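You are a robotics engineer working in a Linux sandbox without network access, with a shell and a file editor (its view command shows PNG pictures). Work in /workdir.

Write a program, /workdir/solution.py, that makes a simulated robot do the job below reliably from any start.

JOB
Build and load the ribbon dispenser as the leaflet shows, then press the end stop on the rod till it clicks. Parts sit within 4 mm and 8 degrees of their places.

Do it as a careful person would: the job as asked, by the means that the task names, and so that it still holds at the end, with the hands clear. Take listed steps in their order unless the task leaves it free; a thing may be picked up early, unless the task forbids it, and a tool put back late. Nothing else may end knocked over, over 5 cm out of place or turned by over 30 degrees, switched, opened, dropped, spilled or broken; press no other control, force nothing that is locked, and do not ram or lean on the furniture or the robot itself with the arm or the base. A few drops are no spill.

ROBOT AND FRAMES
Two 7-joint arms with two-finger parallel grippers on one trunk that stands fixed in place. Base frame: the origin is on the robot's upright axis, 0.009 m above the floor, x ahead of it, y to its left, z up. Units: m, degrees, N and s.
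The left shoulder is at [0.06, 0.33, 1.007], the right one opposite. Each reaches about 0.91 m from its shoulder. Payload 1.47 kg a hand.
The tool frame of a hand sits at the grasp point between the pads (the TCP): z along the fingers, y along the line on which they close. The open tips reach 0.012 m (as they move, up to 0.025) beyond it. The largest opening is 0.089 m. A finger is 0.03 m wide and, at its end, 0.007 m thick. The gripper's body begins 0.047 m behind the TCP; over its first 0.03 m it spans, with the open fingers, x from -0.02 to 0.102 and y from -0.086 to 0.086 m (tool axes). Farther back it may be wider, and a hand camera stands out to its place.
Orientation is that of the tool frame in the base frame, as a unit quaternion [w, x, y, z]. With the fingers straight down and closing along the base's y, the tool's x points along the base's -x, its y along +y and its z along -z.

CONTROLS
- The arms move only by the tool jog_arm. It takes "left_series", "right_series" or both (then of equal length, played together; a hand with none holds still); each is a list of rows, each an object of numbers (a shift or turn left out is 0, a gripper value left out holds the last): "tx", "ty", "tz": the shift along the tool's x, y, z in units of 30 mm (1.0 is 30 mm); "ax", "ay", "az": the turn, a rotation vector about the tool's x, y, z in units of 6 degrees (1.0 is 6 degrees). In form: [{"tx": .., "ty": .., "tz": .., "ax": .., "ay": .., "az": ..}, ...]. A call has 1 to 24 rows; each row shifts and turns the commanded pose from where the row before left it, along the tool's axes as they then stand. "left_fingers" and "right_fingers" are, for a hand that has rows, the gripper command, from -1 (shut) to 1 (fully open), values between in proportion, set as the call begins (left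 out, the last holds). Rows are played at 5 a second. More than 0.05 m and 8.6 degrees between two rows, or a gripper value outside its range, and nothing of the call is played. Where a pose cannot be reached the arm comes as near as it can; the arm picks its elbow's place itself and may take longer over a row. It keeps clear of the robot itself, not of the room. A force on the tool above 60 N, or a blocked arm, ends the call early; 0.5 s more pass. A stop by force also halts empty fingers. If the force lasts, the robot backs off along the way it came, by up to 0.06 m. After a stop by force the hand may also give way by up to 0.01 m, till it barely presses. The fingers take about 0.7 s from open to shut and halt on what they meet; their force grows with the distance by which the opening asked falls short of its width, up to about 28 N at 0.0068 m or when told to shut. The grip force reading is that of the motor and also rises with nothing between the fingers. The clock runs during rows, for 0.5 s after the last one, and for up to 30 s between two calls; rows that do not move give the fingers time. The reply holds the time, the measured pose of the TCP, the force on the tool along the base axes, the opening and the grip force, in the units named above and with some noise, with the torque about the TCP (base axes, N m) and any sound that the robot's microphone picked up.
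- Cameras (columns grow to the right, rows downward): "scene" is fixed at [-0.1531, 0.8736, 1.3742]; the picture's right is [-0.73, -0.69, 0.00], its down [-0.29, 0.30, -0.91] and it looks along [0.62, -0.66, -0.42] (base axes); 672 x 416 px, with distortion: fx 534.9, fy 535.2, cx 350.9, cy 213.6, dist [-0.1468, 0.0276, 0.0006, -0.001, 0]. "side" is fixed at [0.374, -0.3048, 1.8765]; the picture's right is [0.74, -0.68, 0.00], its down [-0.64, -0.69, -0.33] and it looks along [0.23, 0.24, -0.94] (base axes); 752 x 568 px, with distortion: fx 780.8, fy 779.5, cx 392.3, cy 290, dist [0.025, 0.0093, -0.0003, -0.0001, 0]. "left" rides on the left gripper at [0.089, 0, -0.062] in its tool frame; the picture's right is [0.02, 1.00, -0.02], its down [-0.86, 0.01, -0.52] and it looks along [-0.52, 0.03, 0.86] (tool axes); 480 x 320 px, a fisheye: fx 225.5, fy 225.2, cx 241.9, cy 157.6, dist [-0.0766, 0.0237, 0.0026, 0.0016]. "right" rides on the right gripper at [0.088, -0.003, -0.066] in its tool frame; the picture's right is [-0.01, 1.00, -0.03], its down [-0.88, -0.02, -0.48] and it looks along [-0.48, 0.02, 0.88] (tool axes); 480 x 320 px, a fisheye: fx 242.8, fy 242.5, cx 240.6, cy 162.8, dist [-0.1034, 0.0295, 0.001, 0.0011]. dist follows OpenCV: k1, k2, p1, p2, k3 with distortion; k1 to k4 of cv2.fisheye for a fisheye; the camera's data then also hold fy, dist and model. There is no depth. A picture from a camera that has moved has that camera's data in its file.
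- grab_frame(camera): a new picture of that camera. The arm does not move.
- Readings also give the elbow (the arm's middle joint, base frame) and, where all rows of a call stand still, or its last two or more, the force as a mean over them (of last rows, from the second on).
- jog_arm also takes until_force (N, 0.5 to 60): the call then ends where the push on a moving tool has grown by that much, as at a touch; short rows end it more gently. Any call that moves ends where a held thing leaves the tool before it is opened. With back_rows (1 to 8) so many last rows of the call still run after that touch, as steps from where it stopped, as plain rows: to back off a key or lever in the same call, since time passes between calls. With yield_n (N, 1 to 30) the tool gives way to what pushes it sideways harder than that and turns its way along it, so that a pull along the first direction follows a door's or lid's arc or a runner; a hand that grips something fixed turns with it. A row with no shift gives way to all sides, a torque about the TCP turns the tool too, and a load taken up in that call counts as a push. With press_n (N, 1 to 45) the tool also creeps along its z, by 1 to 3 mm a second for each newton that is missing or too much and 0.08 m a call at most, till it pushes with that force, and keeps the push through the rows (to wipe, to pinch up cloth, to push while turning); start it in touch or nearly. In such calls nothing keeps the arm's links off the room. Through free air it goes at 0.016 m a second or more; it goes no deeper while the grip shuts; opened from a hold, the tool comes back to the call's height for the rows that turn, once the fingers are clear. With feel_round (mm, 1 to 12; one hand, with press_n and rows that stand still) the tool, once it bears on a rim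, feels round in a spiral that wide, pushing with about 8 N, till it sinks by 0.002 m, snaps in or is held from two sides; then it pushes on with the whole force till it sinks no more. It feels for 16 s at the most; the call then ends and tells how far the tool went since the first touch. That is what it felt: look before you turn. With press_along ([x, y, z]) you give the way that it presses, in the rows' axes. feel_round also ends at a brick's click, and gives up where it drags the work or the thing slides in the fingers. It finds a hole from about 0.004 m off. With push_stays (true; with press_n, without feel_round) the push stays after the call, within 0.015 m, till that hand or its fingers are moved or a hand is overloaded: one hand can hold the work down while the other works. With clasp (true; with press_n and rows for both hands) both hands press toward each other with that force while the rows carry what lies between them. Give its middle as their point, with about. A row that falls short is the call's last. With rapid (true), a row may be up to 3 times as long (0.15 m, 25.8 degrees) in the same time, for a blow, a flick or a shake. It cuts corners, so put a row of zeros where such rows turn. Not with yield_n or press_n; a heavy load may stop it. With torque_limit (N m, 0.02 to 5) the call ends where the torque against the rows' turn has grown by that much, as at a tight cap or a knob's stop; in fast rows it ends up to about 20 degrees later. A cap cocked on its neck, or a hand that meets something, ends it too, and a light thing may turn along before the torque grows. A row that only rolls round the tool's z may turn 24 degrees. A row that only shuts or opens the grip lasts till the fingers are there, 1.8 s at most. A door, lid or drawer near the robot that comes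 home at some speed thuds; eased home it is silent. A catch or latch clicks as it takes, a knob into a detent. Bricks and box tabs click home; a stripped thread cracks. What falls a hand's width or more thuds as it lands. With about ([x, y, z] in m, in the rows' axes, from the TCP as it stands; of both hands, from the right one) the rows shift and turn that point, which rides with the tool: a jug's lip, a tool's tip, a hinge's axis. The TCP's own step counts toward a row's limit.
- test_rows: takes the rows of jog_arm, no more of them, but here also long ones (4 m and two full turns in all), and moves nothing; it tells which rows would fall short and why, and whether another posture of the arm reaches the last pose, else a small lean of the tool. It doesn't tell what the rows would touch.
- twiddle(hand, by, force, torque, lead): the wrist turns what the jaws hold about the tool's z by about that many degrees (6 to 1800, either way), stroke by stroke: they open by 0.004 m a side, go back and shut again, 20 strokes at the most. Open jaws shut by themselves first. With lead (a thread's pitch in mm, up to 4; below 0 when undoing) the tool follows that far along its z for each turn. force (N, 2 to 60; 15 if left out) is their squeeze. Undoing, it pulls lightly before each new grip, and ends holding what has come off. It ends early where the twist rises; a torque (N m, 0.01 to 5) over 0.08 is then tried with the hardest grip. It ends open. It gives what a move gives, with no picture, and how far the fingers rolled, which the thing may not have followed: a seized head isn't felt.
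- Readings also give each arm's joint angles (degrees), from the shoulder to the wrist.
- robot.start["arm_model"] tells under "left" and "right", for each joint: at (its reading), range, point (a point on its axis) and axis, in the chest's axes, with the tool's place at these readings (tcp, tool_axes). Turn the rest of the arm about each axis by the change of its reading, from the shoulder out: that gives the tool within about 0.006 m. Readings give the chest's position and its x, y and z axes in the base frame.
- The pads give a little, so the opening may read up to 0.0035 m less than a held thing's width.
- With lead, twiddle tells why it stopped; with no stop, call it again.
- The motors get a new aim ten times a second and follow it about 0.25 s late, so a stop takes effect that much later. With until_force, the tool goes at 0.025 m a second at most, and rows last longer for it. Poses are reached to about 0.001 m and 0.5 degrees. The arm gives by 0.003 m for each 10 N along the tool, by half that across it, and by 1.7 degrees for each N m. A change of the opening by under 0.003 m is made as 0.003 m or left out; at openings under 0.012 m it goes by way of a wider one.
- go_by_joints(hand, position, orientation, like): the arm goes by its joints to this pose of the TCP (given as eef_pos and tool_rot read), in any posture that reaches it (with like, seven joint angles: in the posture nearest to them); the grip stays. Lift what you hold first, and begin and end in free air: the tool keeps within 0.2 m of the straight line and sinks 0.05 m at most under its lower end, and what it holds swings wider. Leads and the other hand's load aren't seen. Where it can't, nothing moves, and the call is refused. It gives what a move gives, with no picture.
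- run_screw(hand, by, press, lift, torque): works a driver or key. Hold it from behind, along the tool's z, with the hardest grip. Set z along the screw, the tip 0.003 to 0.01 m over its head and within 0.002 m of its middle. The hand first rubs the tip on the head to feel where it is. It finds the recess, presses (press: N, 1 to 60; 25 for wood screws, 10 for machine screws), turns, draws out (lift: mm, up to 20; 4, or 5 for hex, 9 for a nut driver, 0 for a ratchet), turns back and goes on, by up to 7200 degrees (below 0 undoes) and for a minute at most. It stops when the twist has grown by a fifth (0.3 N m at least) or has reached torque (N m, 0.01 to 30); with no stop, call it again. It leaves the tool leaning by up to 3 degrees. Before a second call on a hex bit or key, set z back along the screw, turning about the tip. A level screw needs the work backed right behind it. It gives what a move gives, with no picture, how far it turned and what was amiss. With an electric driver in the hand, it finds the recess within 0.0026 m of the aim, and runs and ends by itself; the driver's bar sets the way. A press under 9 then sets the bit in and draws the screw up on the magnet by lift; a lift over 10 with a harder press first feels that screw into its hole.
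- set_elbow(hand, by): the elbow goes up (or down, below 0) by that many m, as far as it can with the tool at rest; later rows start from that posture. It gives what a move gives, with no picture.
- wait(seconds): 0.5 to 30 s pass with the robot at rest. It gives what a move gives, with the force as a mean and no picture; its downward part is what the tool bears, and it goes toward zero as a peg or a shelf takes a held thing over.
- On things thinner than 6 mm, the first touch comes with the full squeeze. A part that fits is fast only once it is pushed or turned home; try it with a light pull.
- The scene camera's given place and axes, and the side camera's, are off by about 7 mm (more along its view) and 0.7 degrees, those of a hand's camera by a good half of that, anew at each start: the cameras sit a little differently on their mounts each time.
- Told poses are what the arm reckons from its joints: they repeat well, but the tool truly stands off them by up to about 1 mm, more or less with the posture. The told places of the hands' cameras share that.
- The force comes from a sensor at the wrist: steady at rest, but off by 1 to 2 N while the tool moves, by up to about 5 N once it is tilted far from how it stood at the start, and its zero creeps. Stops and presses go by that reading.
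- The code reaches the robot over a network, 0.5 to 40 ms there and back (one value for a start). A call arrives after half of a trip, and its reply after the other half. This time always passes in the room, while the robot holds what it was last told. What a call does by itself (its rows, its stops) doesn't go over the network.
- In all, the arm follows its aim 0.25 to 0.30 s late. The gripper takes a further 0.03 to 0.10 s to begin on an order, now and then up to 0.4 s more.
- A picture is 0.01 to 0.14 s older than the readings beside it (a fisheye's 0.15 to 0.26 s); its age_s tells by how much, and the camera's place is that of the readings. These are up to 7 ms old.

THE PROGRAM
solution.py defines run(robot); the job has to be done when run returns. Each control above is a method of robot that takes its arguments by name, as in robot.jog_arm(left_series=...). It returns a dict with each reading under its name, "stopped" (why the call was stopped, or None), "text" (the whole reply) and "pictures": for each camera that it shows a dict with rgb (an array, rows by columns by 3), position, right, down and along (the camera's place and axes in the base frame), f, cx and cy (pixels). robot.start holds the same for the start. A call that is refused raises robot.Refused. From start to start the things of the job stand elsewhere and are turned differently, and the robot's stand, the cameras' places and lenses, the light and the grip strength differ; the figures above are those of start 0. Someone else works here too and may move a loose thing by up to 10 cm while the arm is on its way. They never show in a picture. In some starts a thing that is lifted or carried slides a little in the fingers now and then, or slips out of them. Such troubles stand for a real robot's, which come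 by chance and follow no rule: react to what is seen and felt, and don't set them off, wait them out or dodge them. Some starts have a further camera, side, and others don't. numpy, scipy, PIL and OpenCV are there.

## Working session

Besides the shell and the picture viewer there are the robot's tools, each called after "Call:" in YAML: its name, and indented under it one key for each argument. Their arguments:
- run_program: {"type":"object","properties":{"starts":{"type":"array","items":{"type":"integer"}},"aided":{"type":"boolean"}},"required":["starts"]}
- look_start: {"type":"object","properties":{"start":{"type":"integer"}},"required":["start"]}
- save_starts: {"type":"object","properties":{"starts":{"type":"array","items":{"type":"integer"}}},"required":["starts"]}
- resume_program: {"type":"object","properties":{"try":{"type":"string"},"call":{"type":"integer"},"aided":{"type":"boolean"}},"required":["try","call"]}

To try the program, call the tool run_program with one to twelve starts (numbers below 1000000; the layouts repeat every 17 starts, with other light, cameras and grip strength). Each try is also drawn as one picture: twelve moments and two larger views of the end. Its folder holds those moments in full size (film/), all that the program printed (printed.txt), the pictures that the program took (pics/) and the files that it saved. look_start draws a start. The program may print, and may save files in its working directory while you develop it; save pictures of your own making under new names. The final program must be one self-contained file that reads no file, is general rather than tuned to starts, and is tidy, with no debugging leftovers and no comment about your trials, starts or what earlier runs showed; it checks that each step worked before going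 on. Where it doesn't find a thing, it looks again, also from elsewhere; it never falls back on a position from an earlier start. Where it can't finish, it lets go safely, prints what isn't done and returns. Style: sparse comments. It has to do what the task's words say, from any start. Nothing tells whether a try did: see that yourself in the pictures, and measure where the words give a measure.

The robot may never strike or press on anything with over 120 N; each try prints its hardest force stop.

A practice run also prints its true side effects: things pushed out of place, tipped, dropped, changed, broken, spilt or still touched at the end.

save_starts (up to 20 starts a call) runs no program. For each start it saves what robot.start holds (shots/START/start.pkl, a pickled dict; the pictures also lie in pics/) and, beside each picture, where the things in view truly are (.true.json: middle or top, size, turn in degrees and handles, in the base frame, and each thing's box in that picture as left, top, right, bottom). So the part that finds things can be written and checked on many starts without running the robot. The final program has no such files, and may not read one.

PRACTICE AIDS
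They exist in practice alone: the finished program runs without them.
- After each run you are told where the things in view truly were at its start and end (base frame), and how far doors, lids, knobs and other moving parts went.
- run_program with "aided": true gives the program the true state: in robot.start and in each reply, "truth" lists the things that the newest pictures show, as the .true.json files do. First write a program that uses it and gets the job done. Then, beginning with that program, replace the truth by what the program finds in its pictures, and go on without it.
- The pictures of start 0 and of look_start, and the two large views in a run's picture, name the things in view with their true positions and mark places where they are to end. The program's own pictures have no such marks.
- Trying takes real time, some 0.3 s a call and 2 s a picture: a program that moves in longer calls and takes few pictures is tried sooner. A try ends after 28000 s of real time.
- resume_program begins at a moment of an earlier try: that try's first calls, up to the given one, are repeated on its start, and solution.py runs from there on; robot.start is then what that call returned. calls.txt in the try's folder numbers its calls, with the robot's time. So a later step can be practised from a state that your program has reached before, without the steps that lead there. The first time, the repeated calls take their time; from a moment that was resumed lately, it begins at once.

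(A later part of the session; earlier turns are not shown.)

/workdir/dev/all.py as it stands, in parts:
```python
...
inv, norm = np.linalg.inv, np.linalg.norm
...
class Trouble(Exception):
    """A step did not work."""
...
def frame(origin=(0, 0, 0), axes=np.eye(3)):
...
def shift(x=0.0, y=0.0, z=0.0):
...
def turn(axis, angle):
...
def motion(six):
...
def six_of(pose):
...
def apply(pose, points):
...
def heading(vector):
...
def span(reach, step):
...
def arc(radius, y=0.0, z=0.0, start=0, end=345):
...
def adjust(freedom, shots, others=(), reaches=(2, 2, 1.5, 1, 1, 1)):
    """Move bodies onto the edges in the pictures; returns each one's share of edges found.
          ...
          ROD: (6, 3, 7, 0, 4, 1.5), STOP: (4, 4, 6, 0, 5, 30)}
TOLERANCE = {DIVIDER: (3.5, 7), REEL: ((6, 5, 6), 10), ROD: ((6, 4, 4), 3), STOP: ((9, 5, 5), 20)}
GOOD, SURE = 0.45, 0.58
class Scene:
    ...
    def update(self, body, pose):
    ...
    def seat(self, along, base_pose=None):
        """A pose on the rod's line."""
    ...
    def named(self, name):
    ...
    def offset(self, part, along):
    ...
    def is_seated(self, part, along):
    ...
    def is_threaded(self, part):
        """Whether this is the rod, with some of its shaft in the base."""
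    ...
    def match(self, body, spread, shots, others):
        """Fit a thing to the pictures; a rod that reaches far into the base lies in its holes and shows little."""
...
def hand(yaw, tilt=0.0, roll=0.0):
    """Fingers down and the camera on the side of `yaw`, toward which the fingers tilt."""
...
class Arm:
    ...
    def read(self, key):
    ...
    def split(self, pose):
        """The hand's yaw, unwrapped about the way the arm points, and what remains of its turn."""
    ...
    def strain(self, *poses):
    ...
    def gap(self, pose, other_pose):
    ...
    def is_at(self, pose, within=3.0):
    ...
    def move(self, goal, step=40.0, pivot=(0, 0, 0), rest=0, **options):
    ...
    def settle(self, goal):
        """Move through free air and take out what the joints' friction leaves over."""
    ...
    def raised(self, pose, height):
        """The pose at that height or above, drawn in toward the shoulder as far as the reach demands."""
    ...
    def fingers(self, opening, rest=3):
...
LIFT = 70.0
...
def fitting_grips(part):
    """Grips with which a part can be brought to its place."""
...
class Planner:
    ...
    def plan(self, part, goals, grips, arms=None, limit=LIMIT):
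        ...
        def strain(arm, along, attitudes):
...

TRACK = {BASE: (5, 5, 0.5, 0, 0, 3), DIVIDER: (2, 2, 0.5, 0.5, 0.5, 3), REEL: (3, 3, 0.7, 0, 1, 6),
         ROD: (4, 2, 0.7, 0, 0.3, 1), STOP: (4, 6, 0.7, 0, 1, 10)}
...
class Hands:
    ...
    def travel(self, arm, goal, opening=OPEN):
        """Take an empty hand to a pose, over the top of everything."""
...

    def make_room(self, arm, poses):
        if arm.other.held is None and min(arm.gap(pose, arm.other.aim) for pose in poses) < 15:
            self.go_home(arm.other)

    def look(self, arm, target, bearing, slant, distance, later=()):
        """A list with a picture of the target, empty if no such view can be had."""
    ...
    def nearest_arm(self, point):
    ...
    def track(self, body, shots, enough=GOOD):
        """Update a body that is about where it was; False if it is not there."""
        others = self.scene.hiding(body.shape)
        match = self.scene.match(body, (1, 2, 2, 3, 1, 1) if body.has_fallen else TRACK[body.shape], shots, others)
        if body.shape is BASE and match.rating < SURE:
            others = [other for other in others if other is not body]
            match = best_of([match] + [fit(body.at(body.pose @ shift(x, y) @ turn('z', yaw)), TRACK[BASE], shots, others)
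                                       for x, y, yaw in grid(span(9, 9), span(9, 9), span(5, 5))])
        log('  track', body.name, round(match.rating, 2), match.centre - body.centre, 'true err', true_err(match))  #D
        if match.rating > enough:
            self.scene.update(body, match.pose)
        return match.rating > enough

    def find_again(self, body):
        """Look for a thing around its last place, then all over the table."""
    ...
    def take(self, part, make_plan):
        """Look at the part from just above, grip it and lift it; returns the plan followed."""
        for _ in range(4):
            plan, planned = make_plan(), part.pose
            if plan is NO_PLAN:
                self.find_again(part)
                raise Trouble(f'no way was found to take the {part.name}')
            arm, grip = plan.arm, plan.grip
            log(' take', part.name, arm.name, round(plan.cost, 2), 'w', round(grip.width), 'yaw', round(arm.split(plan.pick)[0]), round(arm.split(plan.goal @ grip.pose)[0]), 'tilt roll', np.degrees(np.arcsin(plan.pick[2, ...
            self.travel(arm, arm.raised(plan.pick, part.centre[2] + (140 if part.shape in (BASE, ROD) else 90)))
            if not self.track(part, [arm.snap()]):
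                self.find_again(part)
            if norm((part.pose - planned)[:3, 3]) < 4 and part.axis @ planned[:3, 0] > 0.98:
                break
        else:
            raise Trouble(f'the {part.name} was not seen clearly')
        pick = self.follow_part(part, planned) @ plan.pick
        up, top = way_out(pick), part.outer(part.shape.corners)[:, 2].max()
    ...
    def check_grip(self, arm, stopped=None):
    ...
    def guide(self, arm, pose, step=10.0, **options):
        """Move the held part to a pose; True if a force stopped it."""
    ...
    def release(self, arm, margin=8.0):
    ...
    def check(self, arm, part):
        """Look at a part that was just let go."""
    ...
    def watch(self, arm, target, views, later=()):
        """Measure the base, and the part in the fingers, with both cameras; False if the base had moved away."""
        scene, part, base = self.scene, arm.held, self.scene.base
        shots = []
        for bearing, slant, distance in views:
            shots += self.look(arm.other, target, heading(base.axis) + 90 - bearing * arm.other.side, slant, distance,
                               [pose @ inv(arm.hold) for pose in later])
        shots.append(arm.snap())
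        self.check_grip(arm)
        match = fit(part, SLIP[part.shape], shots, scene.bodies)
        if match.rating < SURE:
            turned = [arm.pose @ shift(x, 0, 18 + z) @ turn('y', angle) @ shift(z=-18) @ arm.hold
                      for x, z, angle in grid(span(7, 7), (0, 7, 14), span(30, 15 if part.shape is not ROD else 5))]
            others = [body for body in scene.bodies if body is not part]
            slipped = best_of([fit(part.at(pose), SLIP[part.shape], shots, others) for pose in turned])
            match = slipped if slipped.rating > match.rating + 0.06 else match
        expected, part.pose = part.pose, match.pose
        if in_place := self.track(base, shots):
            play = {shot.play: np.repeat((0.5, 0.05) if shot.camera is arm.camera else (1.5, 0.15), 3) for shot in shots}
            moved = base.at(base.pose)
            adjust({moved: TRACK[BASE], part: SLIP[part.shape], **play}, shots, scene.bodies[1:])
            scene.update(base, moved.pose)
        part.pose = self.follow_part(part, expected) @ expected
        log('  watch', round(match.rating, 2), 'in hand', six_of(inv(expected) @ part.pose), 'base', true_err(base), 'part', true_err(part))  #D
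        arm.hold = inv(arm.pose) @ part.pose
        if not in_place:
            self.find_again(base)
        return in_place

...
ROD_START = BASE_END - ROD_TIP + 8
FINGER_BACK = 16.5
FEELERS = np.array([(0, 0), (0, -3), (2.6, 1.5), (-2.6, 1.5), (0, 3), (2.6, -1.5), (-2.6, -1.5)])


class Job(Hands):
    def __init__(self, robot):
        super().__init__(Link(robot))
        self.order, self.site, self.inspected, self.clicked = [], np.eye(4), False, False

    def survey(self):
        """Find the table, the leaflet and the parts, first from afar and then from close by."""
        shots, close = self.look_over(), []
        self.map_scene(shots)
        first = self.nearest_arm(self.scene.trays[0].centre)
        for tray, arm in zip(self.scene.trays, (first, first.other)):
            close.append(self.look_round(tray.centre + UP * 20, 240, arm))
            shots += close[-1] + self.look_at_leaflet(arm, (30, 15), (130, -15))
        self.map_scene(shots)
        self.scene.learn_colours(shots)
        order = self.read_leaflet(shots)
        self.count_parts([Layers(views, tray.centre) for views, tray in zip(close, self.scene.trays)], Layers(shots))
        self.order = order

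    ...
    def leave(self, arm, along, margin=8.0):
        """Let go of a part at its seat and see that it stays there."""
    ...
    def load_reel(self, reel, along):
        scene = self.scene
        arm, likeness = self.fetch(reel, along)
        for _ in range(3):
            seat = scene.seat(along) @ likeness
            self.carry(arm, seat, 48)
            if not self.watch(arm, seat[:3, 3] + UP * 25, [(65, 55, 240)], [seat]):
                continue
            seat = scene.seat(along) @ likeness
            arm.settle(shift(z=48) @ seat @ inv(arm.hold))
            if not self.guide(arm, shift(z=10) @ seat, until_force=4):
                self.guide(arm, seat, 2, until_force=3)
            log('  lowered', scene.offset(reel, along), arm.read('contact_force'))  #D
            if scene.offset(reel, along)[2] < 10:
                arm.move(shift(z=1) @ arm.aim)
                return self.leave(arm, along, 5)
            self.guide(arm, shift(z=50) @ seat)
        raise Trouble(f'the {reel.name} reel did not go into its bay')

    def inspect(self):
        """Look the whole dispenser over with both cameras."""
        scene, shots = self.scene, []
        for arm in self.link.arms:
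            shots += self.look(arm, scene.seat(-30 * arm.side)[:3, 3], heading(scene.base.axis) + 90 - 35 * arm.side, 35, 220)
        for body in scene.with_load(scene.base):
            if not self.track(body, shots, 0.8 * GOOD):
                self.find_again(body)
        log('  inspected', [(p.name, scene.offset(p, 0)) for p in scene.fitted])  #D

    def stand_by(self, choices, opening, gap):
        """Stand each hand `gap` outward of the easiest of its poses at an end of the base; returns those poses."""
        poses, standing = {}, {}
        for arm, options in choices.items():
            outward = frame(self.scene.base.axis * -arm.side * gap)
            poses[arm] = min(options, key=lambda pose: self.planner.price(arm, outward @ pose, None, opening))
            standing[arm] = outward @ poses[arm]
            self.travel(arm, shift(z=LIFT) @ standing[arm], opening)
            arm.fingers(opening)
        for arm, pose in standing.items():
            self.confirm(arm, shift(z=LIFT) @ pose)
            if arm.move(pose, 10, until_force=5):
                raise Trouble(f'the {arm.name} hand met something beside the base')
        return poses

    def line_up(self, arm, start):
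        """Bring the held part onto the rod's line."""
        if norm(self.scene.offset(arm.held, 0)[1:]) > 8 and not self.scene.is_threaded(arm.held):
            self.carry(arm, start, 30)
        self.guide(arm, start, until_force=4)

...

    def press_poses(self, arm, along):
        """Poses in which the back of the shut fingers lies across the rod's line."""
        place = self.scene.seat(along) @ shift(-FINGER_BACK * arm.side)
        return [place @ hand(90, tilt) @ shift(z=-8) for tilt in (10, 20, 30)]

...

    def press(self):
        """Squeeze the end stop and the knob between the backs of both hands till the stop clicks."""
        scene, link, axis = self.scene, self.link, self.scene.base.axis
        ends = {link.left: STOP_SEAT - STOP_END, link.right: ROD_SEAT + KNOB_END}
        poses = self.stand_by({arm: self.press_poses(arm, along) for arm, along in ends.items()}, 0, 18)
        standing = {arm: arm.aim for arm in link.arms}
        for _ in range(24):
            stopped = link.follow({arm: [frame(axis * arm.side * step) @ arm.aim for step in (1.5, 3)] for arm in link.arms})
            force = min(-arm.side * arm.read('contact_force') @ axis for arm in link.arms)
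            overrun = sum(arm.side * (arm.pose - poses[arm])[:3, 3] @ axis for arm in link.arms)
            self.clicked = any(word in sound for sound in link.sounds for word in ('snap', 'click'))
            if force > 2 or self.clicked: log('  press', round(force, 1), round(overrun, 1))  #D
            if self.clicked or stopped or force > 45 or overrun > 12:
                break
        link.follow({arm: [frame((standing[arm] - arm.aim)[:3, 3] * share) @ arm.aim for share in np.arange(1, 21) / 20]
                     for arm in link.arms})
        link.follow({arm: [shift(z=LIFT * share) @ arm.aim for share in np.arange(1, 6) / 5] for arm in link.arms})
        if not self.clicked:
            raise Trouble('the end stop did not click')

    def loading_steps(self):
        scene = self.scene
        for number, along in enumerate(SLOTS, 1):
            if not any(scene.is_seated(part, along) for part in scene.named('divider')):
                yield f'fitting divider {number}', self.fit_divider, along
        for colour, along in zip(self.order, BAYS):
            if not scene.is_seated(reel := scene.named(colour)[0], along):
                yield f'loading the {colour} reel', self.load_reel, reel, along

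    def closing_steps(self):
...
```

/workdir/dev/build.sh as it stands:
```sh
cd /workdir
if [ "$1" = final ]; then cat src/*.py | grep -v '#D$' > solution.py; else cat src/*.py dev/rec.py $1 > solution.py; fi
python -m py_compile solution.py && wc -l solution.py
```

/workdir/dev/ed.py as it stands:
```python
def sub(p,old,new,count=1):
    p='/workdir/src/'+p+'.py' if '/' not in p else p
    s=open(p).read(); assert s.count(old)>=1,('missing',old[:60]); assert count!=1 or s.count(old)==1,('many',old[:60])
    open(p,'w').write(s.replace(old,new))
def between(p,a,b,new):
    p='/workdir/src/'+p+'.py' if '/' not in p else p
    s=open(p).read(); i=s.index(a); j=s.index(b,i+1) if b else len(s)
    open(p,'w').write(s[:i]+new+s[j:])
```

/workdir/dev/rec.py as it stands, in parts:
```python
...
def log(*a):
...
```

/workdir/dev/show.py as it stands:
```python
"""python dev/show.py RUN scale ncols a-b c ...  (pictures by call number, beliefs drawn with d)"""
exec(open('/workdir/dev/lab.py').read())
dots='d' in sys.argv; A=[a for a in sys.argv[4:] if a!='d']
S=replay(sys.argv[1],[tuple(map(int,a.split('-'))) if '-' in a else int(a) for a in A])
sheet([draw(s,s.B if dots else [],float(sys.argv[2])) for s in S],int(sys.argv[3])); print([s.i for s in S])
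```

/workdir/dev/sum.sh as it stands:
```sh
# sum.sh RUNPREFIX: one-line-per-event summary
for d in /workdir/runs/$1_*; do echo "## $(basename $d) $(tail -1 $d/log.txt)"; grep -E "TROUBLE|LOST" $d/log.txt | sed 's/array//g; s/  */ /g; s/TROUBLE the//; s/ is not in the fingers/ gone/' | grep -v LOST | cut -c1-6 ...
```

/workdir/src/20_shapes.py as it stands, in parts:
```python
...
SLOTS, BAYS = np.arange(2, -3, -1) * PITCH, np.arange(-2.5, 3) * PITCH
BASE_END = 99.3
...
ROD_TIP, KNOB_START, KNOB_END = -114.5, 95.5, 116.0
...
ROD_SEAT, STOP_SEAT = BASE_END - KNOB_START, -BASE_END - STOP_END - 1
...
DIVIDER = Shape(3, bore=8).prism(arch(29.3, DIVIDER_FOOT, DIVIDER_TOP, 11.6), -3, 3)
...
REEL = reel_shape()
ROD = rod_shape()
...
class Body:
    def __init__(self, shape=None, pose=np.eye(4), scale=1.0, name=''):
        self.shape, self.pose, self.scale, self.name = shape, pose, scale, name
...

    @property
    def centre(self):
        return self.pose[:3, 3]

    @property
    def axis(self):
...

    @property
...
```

```bash
cd /workdir; sed -n 1,14p src/20_shapes.py; grep -n -A4 "^def arc" src/*.py; cat > /tmp/e10.py <<'E'
exec(open('/workdir/dev/ed.py').read())
between('90_job','FEELERS = ','\n\n\nclass Job','''FEELERS = [np.vstack([(0, 0), *(apply(turn('z', phase + k), (radius, 0, 0))[:2] for k in (0, 120, 240))])
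           for radius, phase in ((2, 270), (2, 90), (3.4, 0), (3.4, 60))]''')
sub('90_job','''                arm.move(shift(z=1) @ arm.aim)
                return self.leave(arm, along, 5)
''','''                arm.move(shift(z=1) @ arm.aim)
                arm.fingers(arm.opening + 5)
                arm.fingers(0)  # centres the reel once it has sunk into its cradle
                return self.leave(arm, along, 5)
''')
between('90_job','    def inspect(self):','    def stand_by','''    def centre_reel(self, reel, along):
        """Pinch a reel by its top and slide it to the middle of its bay."""
        scene, arm, aside = self.scene, self.nearest_arm(reel.centre), self.scene.offset(reel, along)[0]
        pose = min((scene.seat(along) @ shift(aside, 0, 7) @ grip.pose for grip in fitting_grips(reel)),
                   key=lambda pose: arm.strain(pose, shift(z=LIFT) @ pose) + 3 * pose[2, 2])
        self.make_room(arm, [pose], 40)
        self.travel(arm, shift(z=LIFT) @ pose, 23)
        arm.settle(shift(z=20) @ pose)
        arm.move(shift(z=-20) @ arm.aim, 3, until_force=3)
        log('  CENTRE', reel.name, aside, six_of(inv(pose) @ arm.pose))  #D
        if arm.is_at(pose):
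            arm.fingers(0)
            arm.move(frame(scene.base.axis * -aside) @ arm.aim, 2)
        self.release(arm, 5)
        reel.pose = scene.seat(along)
        self.check(arm, reel)

    def inspect(self):
        """Look the whole dispenser over with both cameras, and centre reels that have wandered."""
        scene, base, shots = self.scene, self.scene.base, []
        for arm in self.link.arms:
            shots += self.look(arm, scene.seat(-30 * arm.side)[:3, 3], heading(base.axis) + 90 - 35 * arm.side, 35, 220)
        if not self.track(base, shots, 0.8 * GOOD):
            base.lost = True
            raise Trouble('the base is not where it was')
        adjust({base: (0,) * 6, **{shot.play: np.repeat((2, 0.4), 3) for shot in shots}}, shots, scene.bodies)
        for part in scene.fitted:
            for along in {DIVIDER: SLOTS, REEL: BAYS}.get(part.shape, ()):
                if scene.is_seated(part, along):
                    part.pose = scene.seat(along)
        for part in scene.fitted:
            if not self.track(part, shots, 0.8 * GOOD):
                self.find_again(part)
        log('  inspected', [(p.name, scene.offset(p, 0)) for p in scene.fitted])  #D
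        for reel, along in self.reels:
            if scene.is_seated(reel, along) and abs(scene.offset(reel, along)[0]) > 3.1:
                self.centre_reel(reel, along)

''')
sub('90_job','''    def survey(self):''','''    @property
    def reels(self):
        return [(self.scene.named(colour)[0], along) for colour, along in zip(self.order, BAYS)]

    def survey(self):''')
sub('90_job','''        for colour, along in zip(self.order, BAYS):
            if not scene.is_seated(reel := scene.named(colour)[0], along):
                yield f'loading the {colour} reel', self.load_reel, reel, along
''','''        for reel, along in self.reels:
            if not scene.is_seated(reel, along):
                yield f'loading the {reel.name} reel', self.load_reel, reel, along
''')
sub('90_job','''    def line_up(self''','''    def back_up(self, arm, poses, opening, gap):
        """Set a hand against an end of the dispenser; returns a function that notes how far both gave way to a push."""
        base, backing = self.scene.base, self.stand_by({arm: poses}, opening, gap)[arm]
        arm.move(backing, 3, until_force=3)
        lead = base.centre - arm.pose[:3, 3] + base.axis * (base.axis @ (arm.pose - backing)[:3, 3])

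        def note_give():
            arm.aim = arm.pose if self.link.reply['stopped'] else arm.aim
            self.scene.update(base, frame((arm.pose[:3, 3] + lead - base.centre) * (1, 1, 0)) @ base.pose)
            self.check_grip(arm.other)

        return note_give

    def line_up(self''')
between('90_job','''        for _ in range(4):
            if not scene.is_threaded(rod):''','    def press_poses','''        for feelers in FEELERS:
            if not scene.is_threaded(rod):
                self.line_up(right, scene.seat(ROD_START) @ likeness)
                if not self.watch(right, scene.seat(BASE_END + 10)[:3, 3], [(30, 10, 200), (-5, 65, 200)]):
                    continue
            if self.push_through(rod, likeness, feelers):
                return self.leave(right, ROD_SEAT)
        raise Trouble('the rod did not go through the holes')

    def push_through(self, rod, likeness, feelers):
        """Slide the rod home while the left hand backs the base; draw it out again if it jams."""
        scene, (left, right) = self.scene, self.link.arms
        asides, slants, short = list(feelers), list(feelers * 0.4), np.inf

        def pose(along):
            line = scene.seat(BASE_END) @ motion(np.r_[0, asides[0], 0, slants[0]])
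            return line @ shift((along - BASE_END) * scene.scale) @ likeness

        wall = scene.seat(-BASE_END) @ shift(-14.5)
        note_give = self.back_up(left, [wall @ turn('x', roll) @ hand(180) @ shift(z=-15) for roll in (0, 10, 20)], 28, 8)
        while asides and slants and short > 6:
            start = min(scene.offset(rod, 0)[0] / scene.scale + 8, ROD_START)
            right.settle(pose(start) @ inv(right.hold))
            if not self.guide(right, pose(start - 18), 2, until_force=3.5):
                self.guide(right, pose(ROD_SEAT - 4), until_force=6)
            note_give()
            short = scene.offset(rod, ROD_SEAT)[0]
            log('  pushed', scene.offset(rod, ROD_SEAT), scene.base.centre[:2], right.read('contact_force'), left.read('contact_force'))  #D
            (asides if short > 195 * scene.scale else slants).pop(0)
        if short > 6:
            self.guide(right, scene.seat(ROD_START) @ likeness)
        left.move(frame(scene.base.axis * -25) @ left.aim, 10)
        left.move(shift(z=LIFT) @ left.aim)
        return short <= 6

''')
between('90_job','''        for _ in range(3):
            start = scene.seat(STOP_SEAT - 25)''','    def press(self)','''        for feelers in FEELERS:
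            start = scene.seat(STOP_SEAT - 25)
            self.line_up(left, start @ likeness)
            if self.watch(left, start[:3, 3], [(35, 60, 200)]) and self.slide_on(stop, likeness, feelers):
                return self.leave(left, STOP_SEAT)
        stop.way_known = False
        raise Trouble('the end stop did not go onto the rod')

    def slide_on(self, stop, likeness, feelers):
        """Push the end stop over the rod's tip while the right hand backs the knob."""
        scene, (left, right) = self.scene, self.link.arms
        note_give = self.back_up(right, self.press_poses(right, ROD_SEAT + KNOB_END), 0, 18)
        for y, z in feelers:
            left.settle(scene.seat(STOP_SEAT - 18) @ shift(0, y, z - 0.7) @ likeness @ inv(left.hold))
            left.move(frame(scene.base.axis * 30) @ left.aim, 3, until_force=7)
            note_give()
            short = -scene.offset(stop, STOP_SEAT)[0]
            log('  slid', scene.offset(stop, STOP_SEAT), scene.base.centre[:2], right.read('contact_force'), left.read('contact_force'))  #D
            if short <= 6.5:
                break
            self.guide(left, scene.seat(STOP_SEAT - 25) @ likeness, 3)
        right.move(frame(scene.base.axis * 15) @ right.aim, 3)
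        return short <= 6.5

''')
sub('50_scene','DIVIDER: (3.5, 7), REEL','DIVIDER: ((6.5, 6.5, 3.5), 8), REEL')
sub('80_hands','''    def make_room(self, arm, poses):
        if arm.other.held is None and min(arm.gap(pose, arm.other.aim) for pose in poses) < 15:''','''    def make_room(self, arm, poses, gap=15):
        if arm.other.held is None and min(arm.gap(pose, arm.other.aim) for pose in poses) < gap:''')
sub('80_hands','''            self.travel(arm, arm.raised(plan.pick,''','''            self.make_room(arm, [plan.pick], 40)
            self.travel(arm, arm.raised(plan.pick,''')
sub('80_hands','''        log('  track', body.name''','''        enough = SURE if norm(match.centre - body.centre) > 7 else enough
        log('  track', body.name''')
sub('80_hands','''        if match.rating < SURE:
            turned''','''        if match.rating < SURE or part.shape is ROD:
            turned''')
sub('80_hands','span(30, 15 if part.shape is not ROD else 5))]','span(30, 15) if part.shape is not ROD else span(4.5, 1.5) ** 3 / 3)]')
sub('80_hands','match.rating + 0.06','match.rating + 0.04')
sub('80_hands','REEL: (3, 3, 0.7, 0, 1, 6)','REEL: (4, 3, 0.7, 0, 1, 6)')
E
python /tmp/e10.py; python -c "
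import numpy as np; print(np.arange(-4.5,4.6,1.5)**3/3)"
```

```text
# ---------------------------------------------------------------- shapes
# Each part's x axis runs along the rod toward the knob. Sizes are nominal and get scaled.

FLOOR = 4.2
AXLE = 39.1
PITCH = 31.0
SLOTS, BAYS = np.arange(2, -3, -1) * PITCH, np.arange(-2.5, 3) * PITCH
BASE_END = 99.3
DIVIDER_FOOT, DIVIDER_TOP = -27.2, 14.3
REEL_RADIUS = 25.8
ROD_TIP, KNOB_START, KNOB_END = -114.5, 95.5, 116.0
STOP_END = 10.2
ROD_SEAT, STOP_SEAT = BASE_END - KNOB_START, -BASE_END - STOP_END - 1

src/20_shapes.py:20:def arc(radius, y=0.0, z=0.0, start=0, end=345):
src/20_shapes.py-21-    angles = np.radians(np.arange(start, end + 1, 15))
src/20_shapes.py-22-    return np.c_[y + radius * np.cos(angles), z + radius * np.sin(angles)]
src/20_shapes.py-23-
src/20_shapes.py-24-
src/20_shapes.py:25:def arch(half, foot, top, radius):
src/20_shapes.py-26-    return np.r_[[(-half, foot), (half, foot)], arc(radius, half - radius, top - radius, 0, 90),
src/20_shapes.py-27-                 arc(radius, radius - half, top - radius, 90, 180)]
src/20_shapes.py-28-
src/20_shapes.py-29-
[-30.375  -9.     -1.125   0.      1.125   9.     30.375]
```

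```bash
cd /workdir; cat > /tmp/e11.py <<'E'
exec(open('/workdir/dev/ed.py').read())
between('90_job','FEELERS = ','\n\n\nclass Job','''FEELERS = [np.r_[[(0, 0)], arc(radius, 0, 0, phase, phase + 240)[::8]]
           for radius, phase in ((2, 270), (2, 90), (3.4, 0), (3.4, 60))]''')
sub('80_hands','span(30, 15) if part.shape is not ROD else span(4.5, 1.5) ** 3 / 3)]','span(12, 3) if part.shape is ROD else span(30, 15))]')
sub('90_job','''            base.lost = True
            raise Trouble('the base is not where it was')
''','''            self.find_again(base)
''')
E
python /tmp/e11.py; cat dev/resume.py; python dev/resume.py 024_start52 862
```

```text
"""python dev/resume.py RUN [CALL]: builds solution.py that continues from that checkpoint"""
import sys,pickle,zlib,base64,os
M=pickle.load(open(f'/workdir/runs/{sys.argv[1]}/marks.pkl','rb')); print({k:m['title'][-10:] for k,m in M.items()}) if len(sys.argv)<3 else 0
n=int(sys.argv[2]); m=M[n]; m['n']=n
open('/tmp/mark.py','w').write('MARK = %r\n'%base64.b64encode(zlib.compress(pickle.dumps(m))).decode()+(open(sys.argv[3]).read() if len(sys.argv)>3 else ''))
os.system('bash /workdir/dev/build.sh /tmp/mark.py')
2202 solution.py
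```

Call:
resume_program:
  try: "024_start52"
  call: 862
  aided: true

```text
start 52: the simulator could not run this start; take another
```

```bash
cd /workdir; cat > /tmp/x1.py <<'E'
_fs = Job.fit_stop
def _fit_stop(self, stop):
    if not hasattr(self, 'messed'):
        self.messed = True
        for k, (reel, along) in enumerate(self.reels):
            self.centre_reel(reel, along + (-4 if k < 3 else 4))
    _fs(self, stop)
Job.fit_stop = _fit_stop
E
bash dev/build.sh /tmp/x1.py; ls runs | tail -3
```

```text
2209 solution.py
024_start61
024_start62
025_start52
```

Call:
run_program:
  starts: [52,55,57,63,64,65]
  aided: true

```text
start 52: the program ran to its end; ended at 1166 s after 809 calls; force stops 0; side effects: none; picture: runs/026_start52/film.png
truly, at the start (base frame, m): dispenser base middle [0.743, 0.033, 0.746], turned -39.0 degrees; yellow ribbon reel middle [0.64, 0.248, 0.75], turned 169.0 degrees; orange ribbon reel middle [0.761, 0.331, 0.749], turned -91.0 degrees; green ribbon reel middle [0.659, 0.35, 0.749], turned -168.0 degrees; purple ribbon reel middle [0.741, 0.229, 0.749], turned 170.0 degrees; red ribbon reel middle [0.751, 0.28, 0.75], turned 169.0 degrees; blue ribbon reel middle [0.649, 0.299, 0.75], turned 166.0 degrees; divider middle [0.734, -0.235, 0.744], turned 93.0 degrees; divider middle [0.746, -0.274, 0.744], turned 94.0 degrees; divider middle [0.74, -0.325, 0.744], turned 86.0 degrees; divider middle [0.764, -0.346, 0.744], turned 98.0 degrees; divider middle [0.771, -0.389, 0.744], turned 98.0 degrees; dispenser rod middle [0.684, -0.314, 0.739], turned -156.0 degrees; end stop middle [0.623, -0.256, 0.736], turned -172.0 degrees; note card middle [0.365, 0.892, 0.759], turned 5.0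 degrees; powdered card middle [0.48, 0.887, 0.759], turned -4.0 degrees
truly, at the end (base frame, m): dispenser base middle [0.631, -0.009, 0.746], turned -95.0 degrees; yellow ribbon reel middle [0.637, 0.069, 0.757], turned -5.0 degrees; orange ribbon reel middle [0.635, 0.038, 0.756], turned 179.0 degrees; green ribbon reel middle [0.632, 0.007, 0.756], turned -5.0 degrees; purple ribbon reel middle [0.629, -0.027, 0.756], turned 175.0 degrees; red ribbon reel middle [0.627, -0.057, 0.756], turned 175.0 degrees; blue ribbon reel middle [0.624, -0.087, 0.757], turned 175.0 degrees; divider middle [0.626, -0.069, 0.75], turned 85.0 degrees; divider middle [0.628, -0.039, 0.75], turned 85.0 degrees; divider middle [0.633, 0.021, 0.75], turned 85.0 degrees; divider middle [0.636, 0.051, 0.75], turned 85.0 degrees; divider middle [0.63, -0.008, 0.75], turned 85.0 degrees; dispenser rod middle [0.63, -0.014, 0.757], turned -5.0 degrees; end stop middle [0.639, 0.101, 0.757], turned 175.0 degrees; divider tray middle [0.698, -0.312, 0.729], turned -82.0 degrees; reel tray middle [0.7, 0.29, 0.729], turned -101.0 degrees

start 55: the program ran to its end; ended at 2246 s after 1699 calls; force stops 0; side effects: none; picture: runs/026_start55/film.png
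truly, at the start (base frame, m): dispenser base middle [0.724, -0.052, 0.738], turned 57.0 degrees; blue ribbon reel middle [0.763, 0.134, 0.742], turned -10.0 degrees; orange ribbon reel middle [0.658, 0.142, 0.741], turned 41.0 degrees; purple ribbon reel middle [0.771, 0.239, 0.742], turned 46.0 degrees; yellow ribbon reel middle [0.666, 0.247, 0.742], turned 52.0 degrees; red ribbon reel middle [0.767, 0.187, 0.741], turned 51.0 degrees; green ribbon reel middle [0.662, 0.195, 0.742], turned -8.0 degrees; divider middle [0.698, -0.297, 0.736], turned 89.0 degrees; divider middle [0.675, -0.372, 0.736], turned 97.0 degrees; divider middle [0.696, -0.399, 0.736], turned 88.0 degrees; divider middle [0.698, -0.427, 0.736], turned 73.0 degrees; divider middle [0.697, -0.505, 0.736], turned 101.0 degrees; dispenser rod middle [0.619, -0.396, 0.73], turned 16.0 degrees; end stop middle [0.569, -0.326, 0.727], turned 178.0 degrees; divider tray middle [0.634, -0.396, 0.72], turned -92.0 degrees; note card middle [0.492, 0.861, 0.75], turned -3.0 degrees
truly, at the end (base frame, m): dispenser base middle [0.62, -0.069, 0.738], turned -88.0 degrees; blue ribbon reel middle [0.617, 0.011, 0.748], turned -178.0 degrees; orange ribbon reel middle [0.618, -0.019, 0.748], turned 2.0 degrees; purple ribbon reel middle [0.619, -0.05, 0.748], turned -178.0 degrees; yellow ribbon reel middle [0.62, -0.088, 0.748], turned 2.0 degrees; red ribbon reel middle [0.622, -0.118, 0.748], turned -178.0 degrees; green ribbon reel middle [0.623, -0.149, 0.748], turned 2.0 degrees; divider middle [0.623, -0.13, 0.742], turned 92.0 degrees; divider middle [0.621, -0.099, 0.742], turned 92.0 degrees; divider middle [0.62, -0.069, 0.742], turned 92.0 degrees; divider middle [0.619, -0.037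, 0.742], turned 92.0 degrees; divider middle [0.618, -0.007, 0.742], turned 92.0 degrees; dispenser rod middle [0.62, -0.075, 0.748], turned -178.0 degrees; end stop middle [0.561, 0.089, 0.721], turned 1.0 degrees; divider tray middle [0.634, -0.396, 0.72], turned -92.0 degrees; reel tray middle [0.715, 0.191, 0.721], turned -94.0 degrees
Not done: finding the base, checking the dispenser, putting on the end stop, pressing the end stop home. Last trouble: the base was not found.

start 57: the program ran to its end; ended at 1186 s after 846 calls; force stops 0; side effects: none; picture: runs/026_start57/film.png
truly, at the start (base frame, m): dispenser base middle [0.729, 0.123, 0.741], turned 110.0 degrees; red ribbon reel middle [0.711, 0.452, 0.745], turned 92.0 degrees; orange ribbon reel middle [0.728, 0.309, 0.744], turned -124.0 degrees; yellow ribbon reel middle [0.759, 0.349, 0.745], turned 141.0 degrees; green ribbon reel middle [0.679, 0.412, 0.745], turned 146.0 degrees; purple ribbon reel middle [0.791, 0.389, 0.744], turned -143.0 degrees; blue ribbon reel middle [0.648, 0.372, 0.745], turned 85.0 degrees; divider middle [0.677, -0.128, 0.739], turned 97.0 degrees; divider middle [0.675, -0.151, 0.739], turned 89.0 degrees; divider middle [0.689, -0.226, 0.739], turned 93.0 degrees; divider middle [0.691, -0.255, 0.739], turned 97.0 degrees; divider middle [0.695, -0.316, 0.739], turned 84.0 degrees; dispenser rod middle [0.606, -0.225, 0.73], turned 94.0 degrees; end stop middle [0.555, -0.163, 0.731], turned -173.0 degrees; divider tray middle [0.627, -0.22, 0.724], turned -83.0 degrees
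truly, at the end (base frame, m): dispenser base middle [0.62, 0.02, 0.741], turned -90.0 degrees; red ribbon reel middle [0.619, 0.097, 0.751], turned 0.0 degrees; orange ribbon reel middle [0.62, 0.067, 0.751], turned -180.0 degrees; yellow ribbon reel middle [0.62, 0.036, 0.751], turned -180.0 degrees; green ribbon reel middle [0.62, 0.002, 0.751], turned -180.0 degrees; purple ribbon reel middle [0.62, -0.025, 0.751], turned -180.0 degrees; blue ribbon reel middle [0.621, -0.057, 0.751], turned 0.0 degrees; divider middle [0.62, 0.05, 0.746], turned 90.0 degrees; divider middle [0.62, 0.08, 0.746], turned 90.0 degrees; divider middle [0.621, -0.039, 0.746], turned 91.0 degrees; divider middle [0.621, -0.009, 0.746], turned 91.0 degrees; divider middle [0.62, 0.021, 0.746], turned 91.0 degrees; dispenser rod middle [0.619, 0.015, 0.752], turned 0.0 degrees; end stop middle [0.618, 0.129, 0.752], turned 1.0 degrees; reel tray middle [0.719, 0.381, 0.725], turned -128.0 degrees; divider tray middle [0.627, -0.219, 0.724], turned -83.0 degrees

start 63: the program ran to its end; ended at 1150 s after 835 calls; force stops 0; side effects: none; picture: runs/026_start63/film.png
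truly, at the start (base frame, m): dispenser base middle [0.665, -0.235, 0.739], turned -167.0 degrees; red ribbon reel middle [0.686, 0.161, 0.741], turned -112.0 degrees; orange ribbon reel middle [0.782, 0.126, 0.742], turned 147.0 degrees; blue ribbon reel middle [0.65, 0.065, 0.741], turned -98.0 degrees; green ribbon reel middle [0.765, 0.077, 0.742], turned 160.0 degrees; yellow ribbon reel middle [0.747, 0.029, 0.741], turned 62.0 degrees; purple ribbon reel middle [0.668, 0.113, 0.743], turned -175.0 degrees; divider middle [0.637, -0.4, 0.736], turned 124.0 degrees; divider middle [0.667, -0.468, 0.736], turned 104.0 degrees; divider middle [0.676, -0.516, 0.736], turned 111.0 degrees; divider middle [0.678, -0.552, 0.736], turned 94.0 degrees; divider middle [0.699, -0.578, 0.736], turned 107.0 degrees; dispenser rod middle [0.602, -0.518, 0.731], turned 5.0 degrees; end stop middle [0.533, -0.471, 0.728], turned -162.0 degrees; reel tray middle [0.716, 0.095, 0.722], turned -110.0 degrees; divider tray middle [0.615, -0.514, 0.721], turned -73.0 degrees
truly, at the end (base frame, m): dispenser base middle [0.621, -0.132, 0.739], turned -91.0 degrees; red ribbon reel middle [0.622, -0.056, 0.748], turned -1.0 degrees; orange ribbon reel middle [0.622, -0.086, 0.748], turned 179.0 degrees; blue ribbon reel middle [0.622, -0.118, 0.748], turned -1.0 degrees; green ribbon reel middle [0.621, -0.15, 0.749], turned 179.0 degrees; yellow ribbon reel middle [0.621, -0.181, 0.748], turned 179.0 degrees; purple ribbon reel middle [0.62, -0.208, 0.748], turned -1.0 degrees; divider middle [0.621, -0.193, 0.743], turned 89.0 degrees; divider middle [0.621, -0.163, 0.743], turned 89.0 degrees; divider middle [0.622, -0.132, 0.743], turned 89.0 degrees; divider middle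 [0.622, -0.102, 0.743], turned 89.0 degrees; divider middle [0.622, -0.072, 0.743], turned 89.0 degrees; dispenser rod middle [0.62, -0.139, 0.749], turned -1.0 degrees; end stop middle [0.622, -0.024, 0.749], turned 179.0 degrees; divider tray middle [0.614, -0.514, 0.721], turned -72.0 degrees; powdered card middle [0.569, 0.758, 0.752], turned -11.0 degrees

start 64: the program ran to its end; ended at 1249 s after 884 calls; force stops 0; side effects: none; picture: runs/026_start64/film.png
truly, at the start (base frame, m): dispenser base middle [0.7, -0.102, 0.747], turned -116.0 degrees; green ribbon reel middle [0.661, 0.107, 0.752], turned 129.0 degrees; orange ribbon reel middle [0.767, 0.106, 0.75], turned -104.0 degrees; purple ribbon reel middle [0.662, 0.213, 0.75], turned -82.0 degrees; yellow ribbon reel middle [0.768, 0.211, 0.75], turned 109.0 degrees; red ribbon reel middle [0.661, 0.16, 0.752], turned -157.0 degrees; blue ribbon reel middle [0.767, 0.159, 0.751], turned -179.0 degrees; divider middle [0.679, -0.302, 0.745], turned 70.0 degrees; divider middle [0.672, -0.345, 0.745], turned 60.0 degrees; divider middle [0.681, -0.376, 0.745], turned 79.0 degrees; divider middle [0.672, -0.42, 0.745], turned 79.0 degrees; divider middle [0.673, -0.452, 0.745], turned 78.0 degrees; dispenser rod middle [0.606, -0.361, 0.74], turned -175.0 degrees; end stop middle [0.567, -0.284, 0.737], turned 168.0 degrees; powdered card middle [0.549, 0.769, 0.76], turned -12.0 degrees; divider tray middle [0.62, -0.364, 0.729], turned -101.0 degrees
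truly, at the end (base frame, m): dispenser base middle [0.62, -0.081, 0.747], turned -90.0 degrees; green ribbon reel middle [0.62, -0.003, 0.757], turned 0.0 degrees; orange ribbon reel middle [0.62, -0.031, 0.757], turned 180.0 degrees; purple ribbon reel middle [0.62, -0.064, 0.757], turned 0.0 degrees; yellow ribbon reel middle [0.62, -0.099, 0.757], turned 180.0 degrees; red ribbon reel middle [0.62, -0.128, 0.758], turned 0.0 degrees; blue ribbon reel middle [0.619, -0.158, 0.758], turned 180.0 degrees; divider middle [0.62, -0.143, 0.752], turned 90.0 degrees; divider middle [0.62, -0.112, 0.752], turned 90.0 degrees; divider middle [0.62, -0.081, 0.752], turned 90.0 degrees; divider middle [0.62, -0.05, 0.752], turned 90.0 degrees; divider middle [0.62, -0.019, 0.752], turned 90.0 degrees; dispenser rod middle [0.619, -0.087, 0.758], turned 180.0 degrees; end stop middle [0.619, 0.031, 0.758], turned 0.0 degrees; divider tray middle [0.619, -0.366, 0.729], turned -103.0 degrees

start 65: the program ran to its end; ended at 1241 s after 890 calls; force stops 0; side effects: none; picture: runs/026_start65/film.png
truly, at the start (base frame, m): dispenser base middle [0.687, -0.045, 0.75], turned -91.0 degrees; blue ribbon reel middle [0.672, 0.118, 0.754], turned 179.0 degrees; orange ribbon reel middle [0.682, 0.224, 0.753], turned -76.0 degrees; yellow ribbon reel middle [0.788, 0.213, 0.754], turned -83.0 degrees; purple ribbon reel middle [0.783, 0.161, 0.754], turned 179.0 degrees; red ribbon reel middle [0.778, 0.108, 0.753], turned -119.0 degrees; green ribbon reel middle [0.677, 0.171, 0.754], turned 179.0 degrees; divider middle [0.67, -0.247, 0.748], turned 91.0 degrees; divider middle [0.649, -0.28, 0.748], turned 105.0 degrees; divider middle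 [0.671, -0.319, 0.748], turned 77.0 degrees; divider middle [0.669, -0.395, 0.748], turned 88.0 degrees; divider middle [0.674, -0.424, 0.748], turned 91.0 degrees; dispenser rod middle [0.595, -0.338, 0.743], turned -11.0 degrees; end stop middle [0.54, -0.272, 0.74], turned -179.0 degrees; divider tray middle [0.61, -0.337, 0.732], turned -89.0 degrees; dispenser leaflet middle [0.91, -0.24, 0.855], turned -102.0 degrees
truly, at the end (base frame, m): dispenser base middle [0.627, -0.07, 0.75], turned -89.0 degrees; blue ribbon reel middle [0.626, 0.01, 0.76], turned 1.0 degrees; orange ribbon reel middle [0.626, -0.023, 0.76], turned 1.0 degrees; yellow ribbon reel middle [0.626, -0.054, 0.76], turned -179.0 degrees; purple ribbon reel middle [0.627, -0.085, 0.76], turned -179.0 degrees; red ribbon reel middle [0.627, -0.117, 0.76], turned -179.0 degrees; green ribbon reel middle [0.628, -0.147, 0.761], turned 1.0 degrees; divider middle [0.628, -0.132, 0.755], turned 91.0 degrees; divider middle [0.628, -0.101, 0.755], turned 91.0 degrees; divider middle [0.627, -0.07, 0.755], turned 91.0 degrees; divider middle [0.627, -0.039, 0.755], turned 91.0 degrees; divider middle [0.626, -0.008, 0.755], turned 91.0 degrees; dispenser rod middle [0.626, -0.076, 0.761], turned 1.0 degrees; end stop middle [0.625, 0.042, 0.761], turned -180.0 degrees; divider tray middle [0.61, -0.34, 0.732], turned -89.0 degrees; powdered card middle [0.567, 0.81, 0.762], turned -16.0 degrees
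```

```bash
cd /workdir; W=250 bash dev/sum.sh 026; grep -E "track base|review base|==|TROUBLE" runs/026_start55/log.txt | awk '$1>560 && $1<900' | sed 's/array//g; s/  */ /g' | cut -c1-110 | head -42; python dev/fin.py 026 | cut -c1-80; grep -h "CENTRE" runs/026_start{57,64}/log.txt | sed 's/  */ /g' | awk '{print $1,$3,substr($4,1,5)}' | tr '\n' ';'; grep -h "  slid\|  pushed" runs/026_*/log.txt | sed 's/  */ /g' | cut -d']' -f1 | tr '\n' ';'
```

```text
## 026_start52 807 END True robot 1166 real 1175 cpu 132

## 026_start55 1680 END False robot 2246 real 1933 cpu 171
96  base gone ;817  base was not found ;935  base was not found ;1041  base was not found ;1147  base was not found ;1253  base was not found ;1359  base was not found ;1465  base was not found ;1571  base was not found ;1677  base was not found ;

## 026_start57 844 END True robot 1186 real 1161 cpu 82
195  divider gone ;351  red gone ;

## 026_start63 833 END True robot 1150 real 1175 cpu 81

## 026_start64 882 END True robot 1249 real 1178 cpu 87
435  red gone ;692  stop gone ;

## 026_start65 888 END True robot 1241 real 1135 cpu 79
94  fingers met something beside the base ;707  stop gone ;

569 track base 0.58 [ 0.7 2.9 -0.1] true err [ 1.3 -1.6 -1.2]
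569 == checking the dispenser
579 track base 0.45 [-2.5 0.1 -1. ] true err [-1.1 -1.4 -2.1]
579 == putting on the end stop
594 track base 0.68 [-0.7 0.6 1.5] true err [-1.9 -0.8 -0.7]
611 track base 0.65 [ 1.1 -0.8 -0.9] true err [-0.7 -1.6 -1.5]
624 track base 0.63 [ 0. 0.2 -0. ] true err [-0.7 -1.5 -1.6]
637 track base 0.67 [-0. 0.2 -0.1] true err [-0.7 -1.3 -1.6]
651 track base 0.66 [-0.2 -0.4 0.2] true err [-1. -1.6 -1.5]
665 track base 0.63 [ 0.1 -1.9 -0. ] true err [-0.8 -0.6 -1.5]
734 track base 0.43 [-0.6 -1. 0.5] true err [-1.4 -1.6 -1. ]
747 review base [(0.46, ([618.4, -70.2, 709.9]), 0.0)]
766 review base [(0.42, ([619.9, -69.4, 709.4]), 0.0)]
778 review base [(0.44, ([618.3, -69.8, 709.7]), 0.0)]
791 review base [(0.44, ([618.7, -70.7, 709.4]), 0.0)]
804 review base [(0.44, ([618.6, -70.7, 709.6]), 0.0)]
817 review base [(0.44, ([618.7, -70.7, 709.4]), 0.0)]
817 TROUBLE the base was not found 
828 == finding the base
844 review base [(0.44, ([618.9, -69.7, 709.9]), 0.0)]
880 review base [(0.5, ([619.1, -69.2, 709.2]), 0.0)]
893 review base [(0.42, ([618.8, -69.7, 709.2]), 0.0)]
026_start52 L 0.194 pitch 30.1 reels [-3.  -2.  -1.   3.1  3.   3.1] w [0.051, 0
026_start55 L 0.198 pitch 30.8 reels [-3.  -3.8 -3.6  3.6  2.8  3. ] w [0.052, 0
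026_start57 L 0.191 pitch 29.7 reels [-2.8 -2.5 -1.2  3.2  0.5  2.8] w [0.05, 0.
026_start63 L 0.193 pitch 30.3 reels [-0.3 -0.6  1.1  2.8  3.5  0.3] w [0.051, 0
026_start64 L 0.199 pitch 31.0 reels [-0.5 -3.5 -1.5  2.5  0.5 -0.5] w [0.052, 0
026_start65 L 0.198 pitch 31.0 reels [-2.5 -0.5 -0.5 -0.5  0.5 -0.5] w [0.052, 0
637 red 3.448;650 orange 3.563;664 yellow 4.280;678 green -3.84;695 purple -3.00;707 blue -4.75;783 orange -3.37;796 yellow -3.54;527 red -3.40;599 green 3.891;612 orange 3.689;626 purple 4.964;640 yellow -4.66;655 red -4.61;669 blue -4.58;727 green -3.14;744 purple -3.72;758 red 3.551;596 pushed [ 2.9 -0.1 -1. ;720 slid [-4.9 1.2 -1.2;554 pushed [210.3 -0.5 -0.8;557 pushed [210.4 -0.8 -2.7;561 pushed [1.2 0.8 0.2;614 pushed [ 3.6 0.3 -1.3;752 slid [-10.7 0.6 -0.6;755 slid [-10.2 0.5 -3.6;760 slid [-2.4 1.4 -0.5;544 pushed [ 0.9 -0. -1.1;704 slid [-0.6 1.7 -0.4;572 pushed [ 0.2 -0.1 -0.6;823 slid [-2.1 0.5 -1. ;591 pushed [-0.5 -0.1 -1. ;812 slid [-3.1 0.2 -1.5;
```

```bash
cd /workdir; python dev/show.py 026_start55 1.0 3 579 734 739-747 d; python - <<'E'
import glob,re,numpy as np,collections
R=collections.defaultdict(list)
for f in sorted(glob.glob('/workdir/runs/02[2346]_*/log.txt')):
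    L=collections.defaultdict(list)
    for l in open(f):
        m=re.match(r'(\d+) +track (\w+) ([\d.]+) \[(.*?)\] true err \[(.*?)\]',l)
        if m:
            n=m[2] if m[2] in('base','divider','rod','stop') else 'reel'; e=np.linalg.norm(np.array(m[5].split(),float))
            R[n,e<4.5].append(float(m[3]))
            if e<4.5: L[n].append(float(m[3]))
    print(f[14:-8],*[f'{n[:3]} {min(v):.2f}/{np.median(v):.2f}' for n,v in sorted(L.items())],end=' | ') if min(L['base'] or [1])<.47 else 0
print()
for k,v in sorted(R.items()): print(k,len(v),np.percentile(v,(0,1,5,50,95,100)).round(2))
E
```

```text
[579, 734, 739, 743, 747]
023_start40 bas 0.46/0.66 div 0.49/0.70 ree 0.55/0.63 rod 0.65/0.73 sto 0.52/0.58 | 024_start55 bas 0.45/0.65 div 0.46/0.70 ree 0.54/0.62 rod 0.58/0.74 sto 0.46/0.55 | 024_start60 bas 0.46/0.66 div 0.52/0.69 ree 0.51/0.64 rod 0.69/0.75 sto 0.53/0.59 | 026_start52 bas 0.45/0.63 div 0.47/0.70 ree 0.54/0.64 rod 0.74/0.89 sto 0.34/0.57 | 026_start55 bas 0.43/0.67 div 0.42/0.71 ree 0.50/0.65 rod 0.68/0.74 sto 0.52/0.58 | 
('base', np.False_) 21 [0.21 0.21 0.23 0.58 0.75 0.76]
('base', np.True_) 1223 [0.43 0.47 0.52 0.68 0.79 0.84]
('divider', np.False_) 20 [0.29 0.31 0.38 0.62 0.77 0.79]
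('divider', np.True_) 1125 [0.18 0.45 0.51 0.71 0.81 0.86]
('reel', np.False_) 42 [0.06 0.07 0.15 0.55 0.67 0.69]
('reel', np.True_) 1294 [0.4  0.5  0.55 0.65 0.73 0.8 ]
('rod', np.False_) 10 [0.39 0.4  0.45 0.66 0.81 0.82]
('rod', np.True_) 186 [0.58 0.6  0.66 0.86 1.08 1.21]
('stop', np.False_) 20 [0.06 0.09 0.22 0.56 0.7  0.7 ]
('stop', np.True_) 229 [0.22 0.41 0.49 0.6  0.7  0.74]
```

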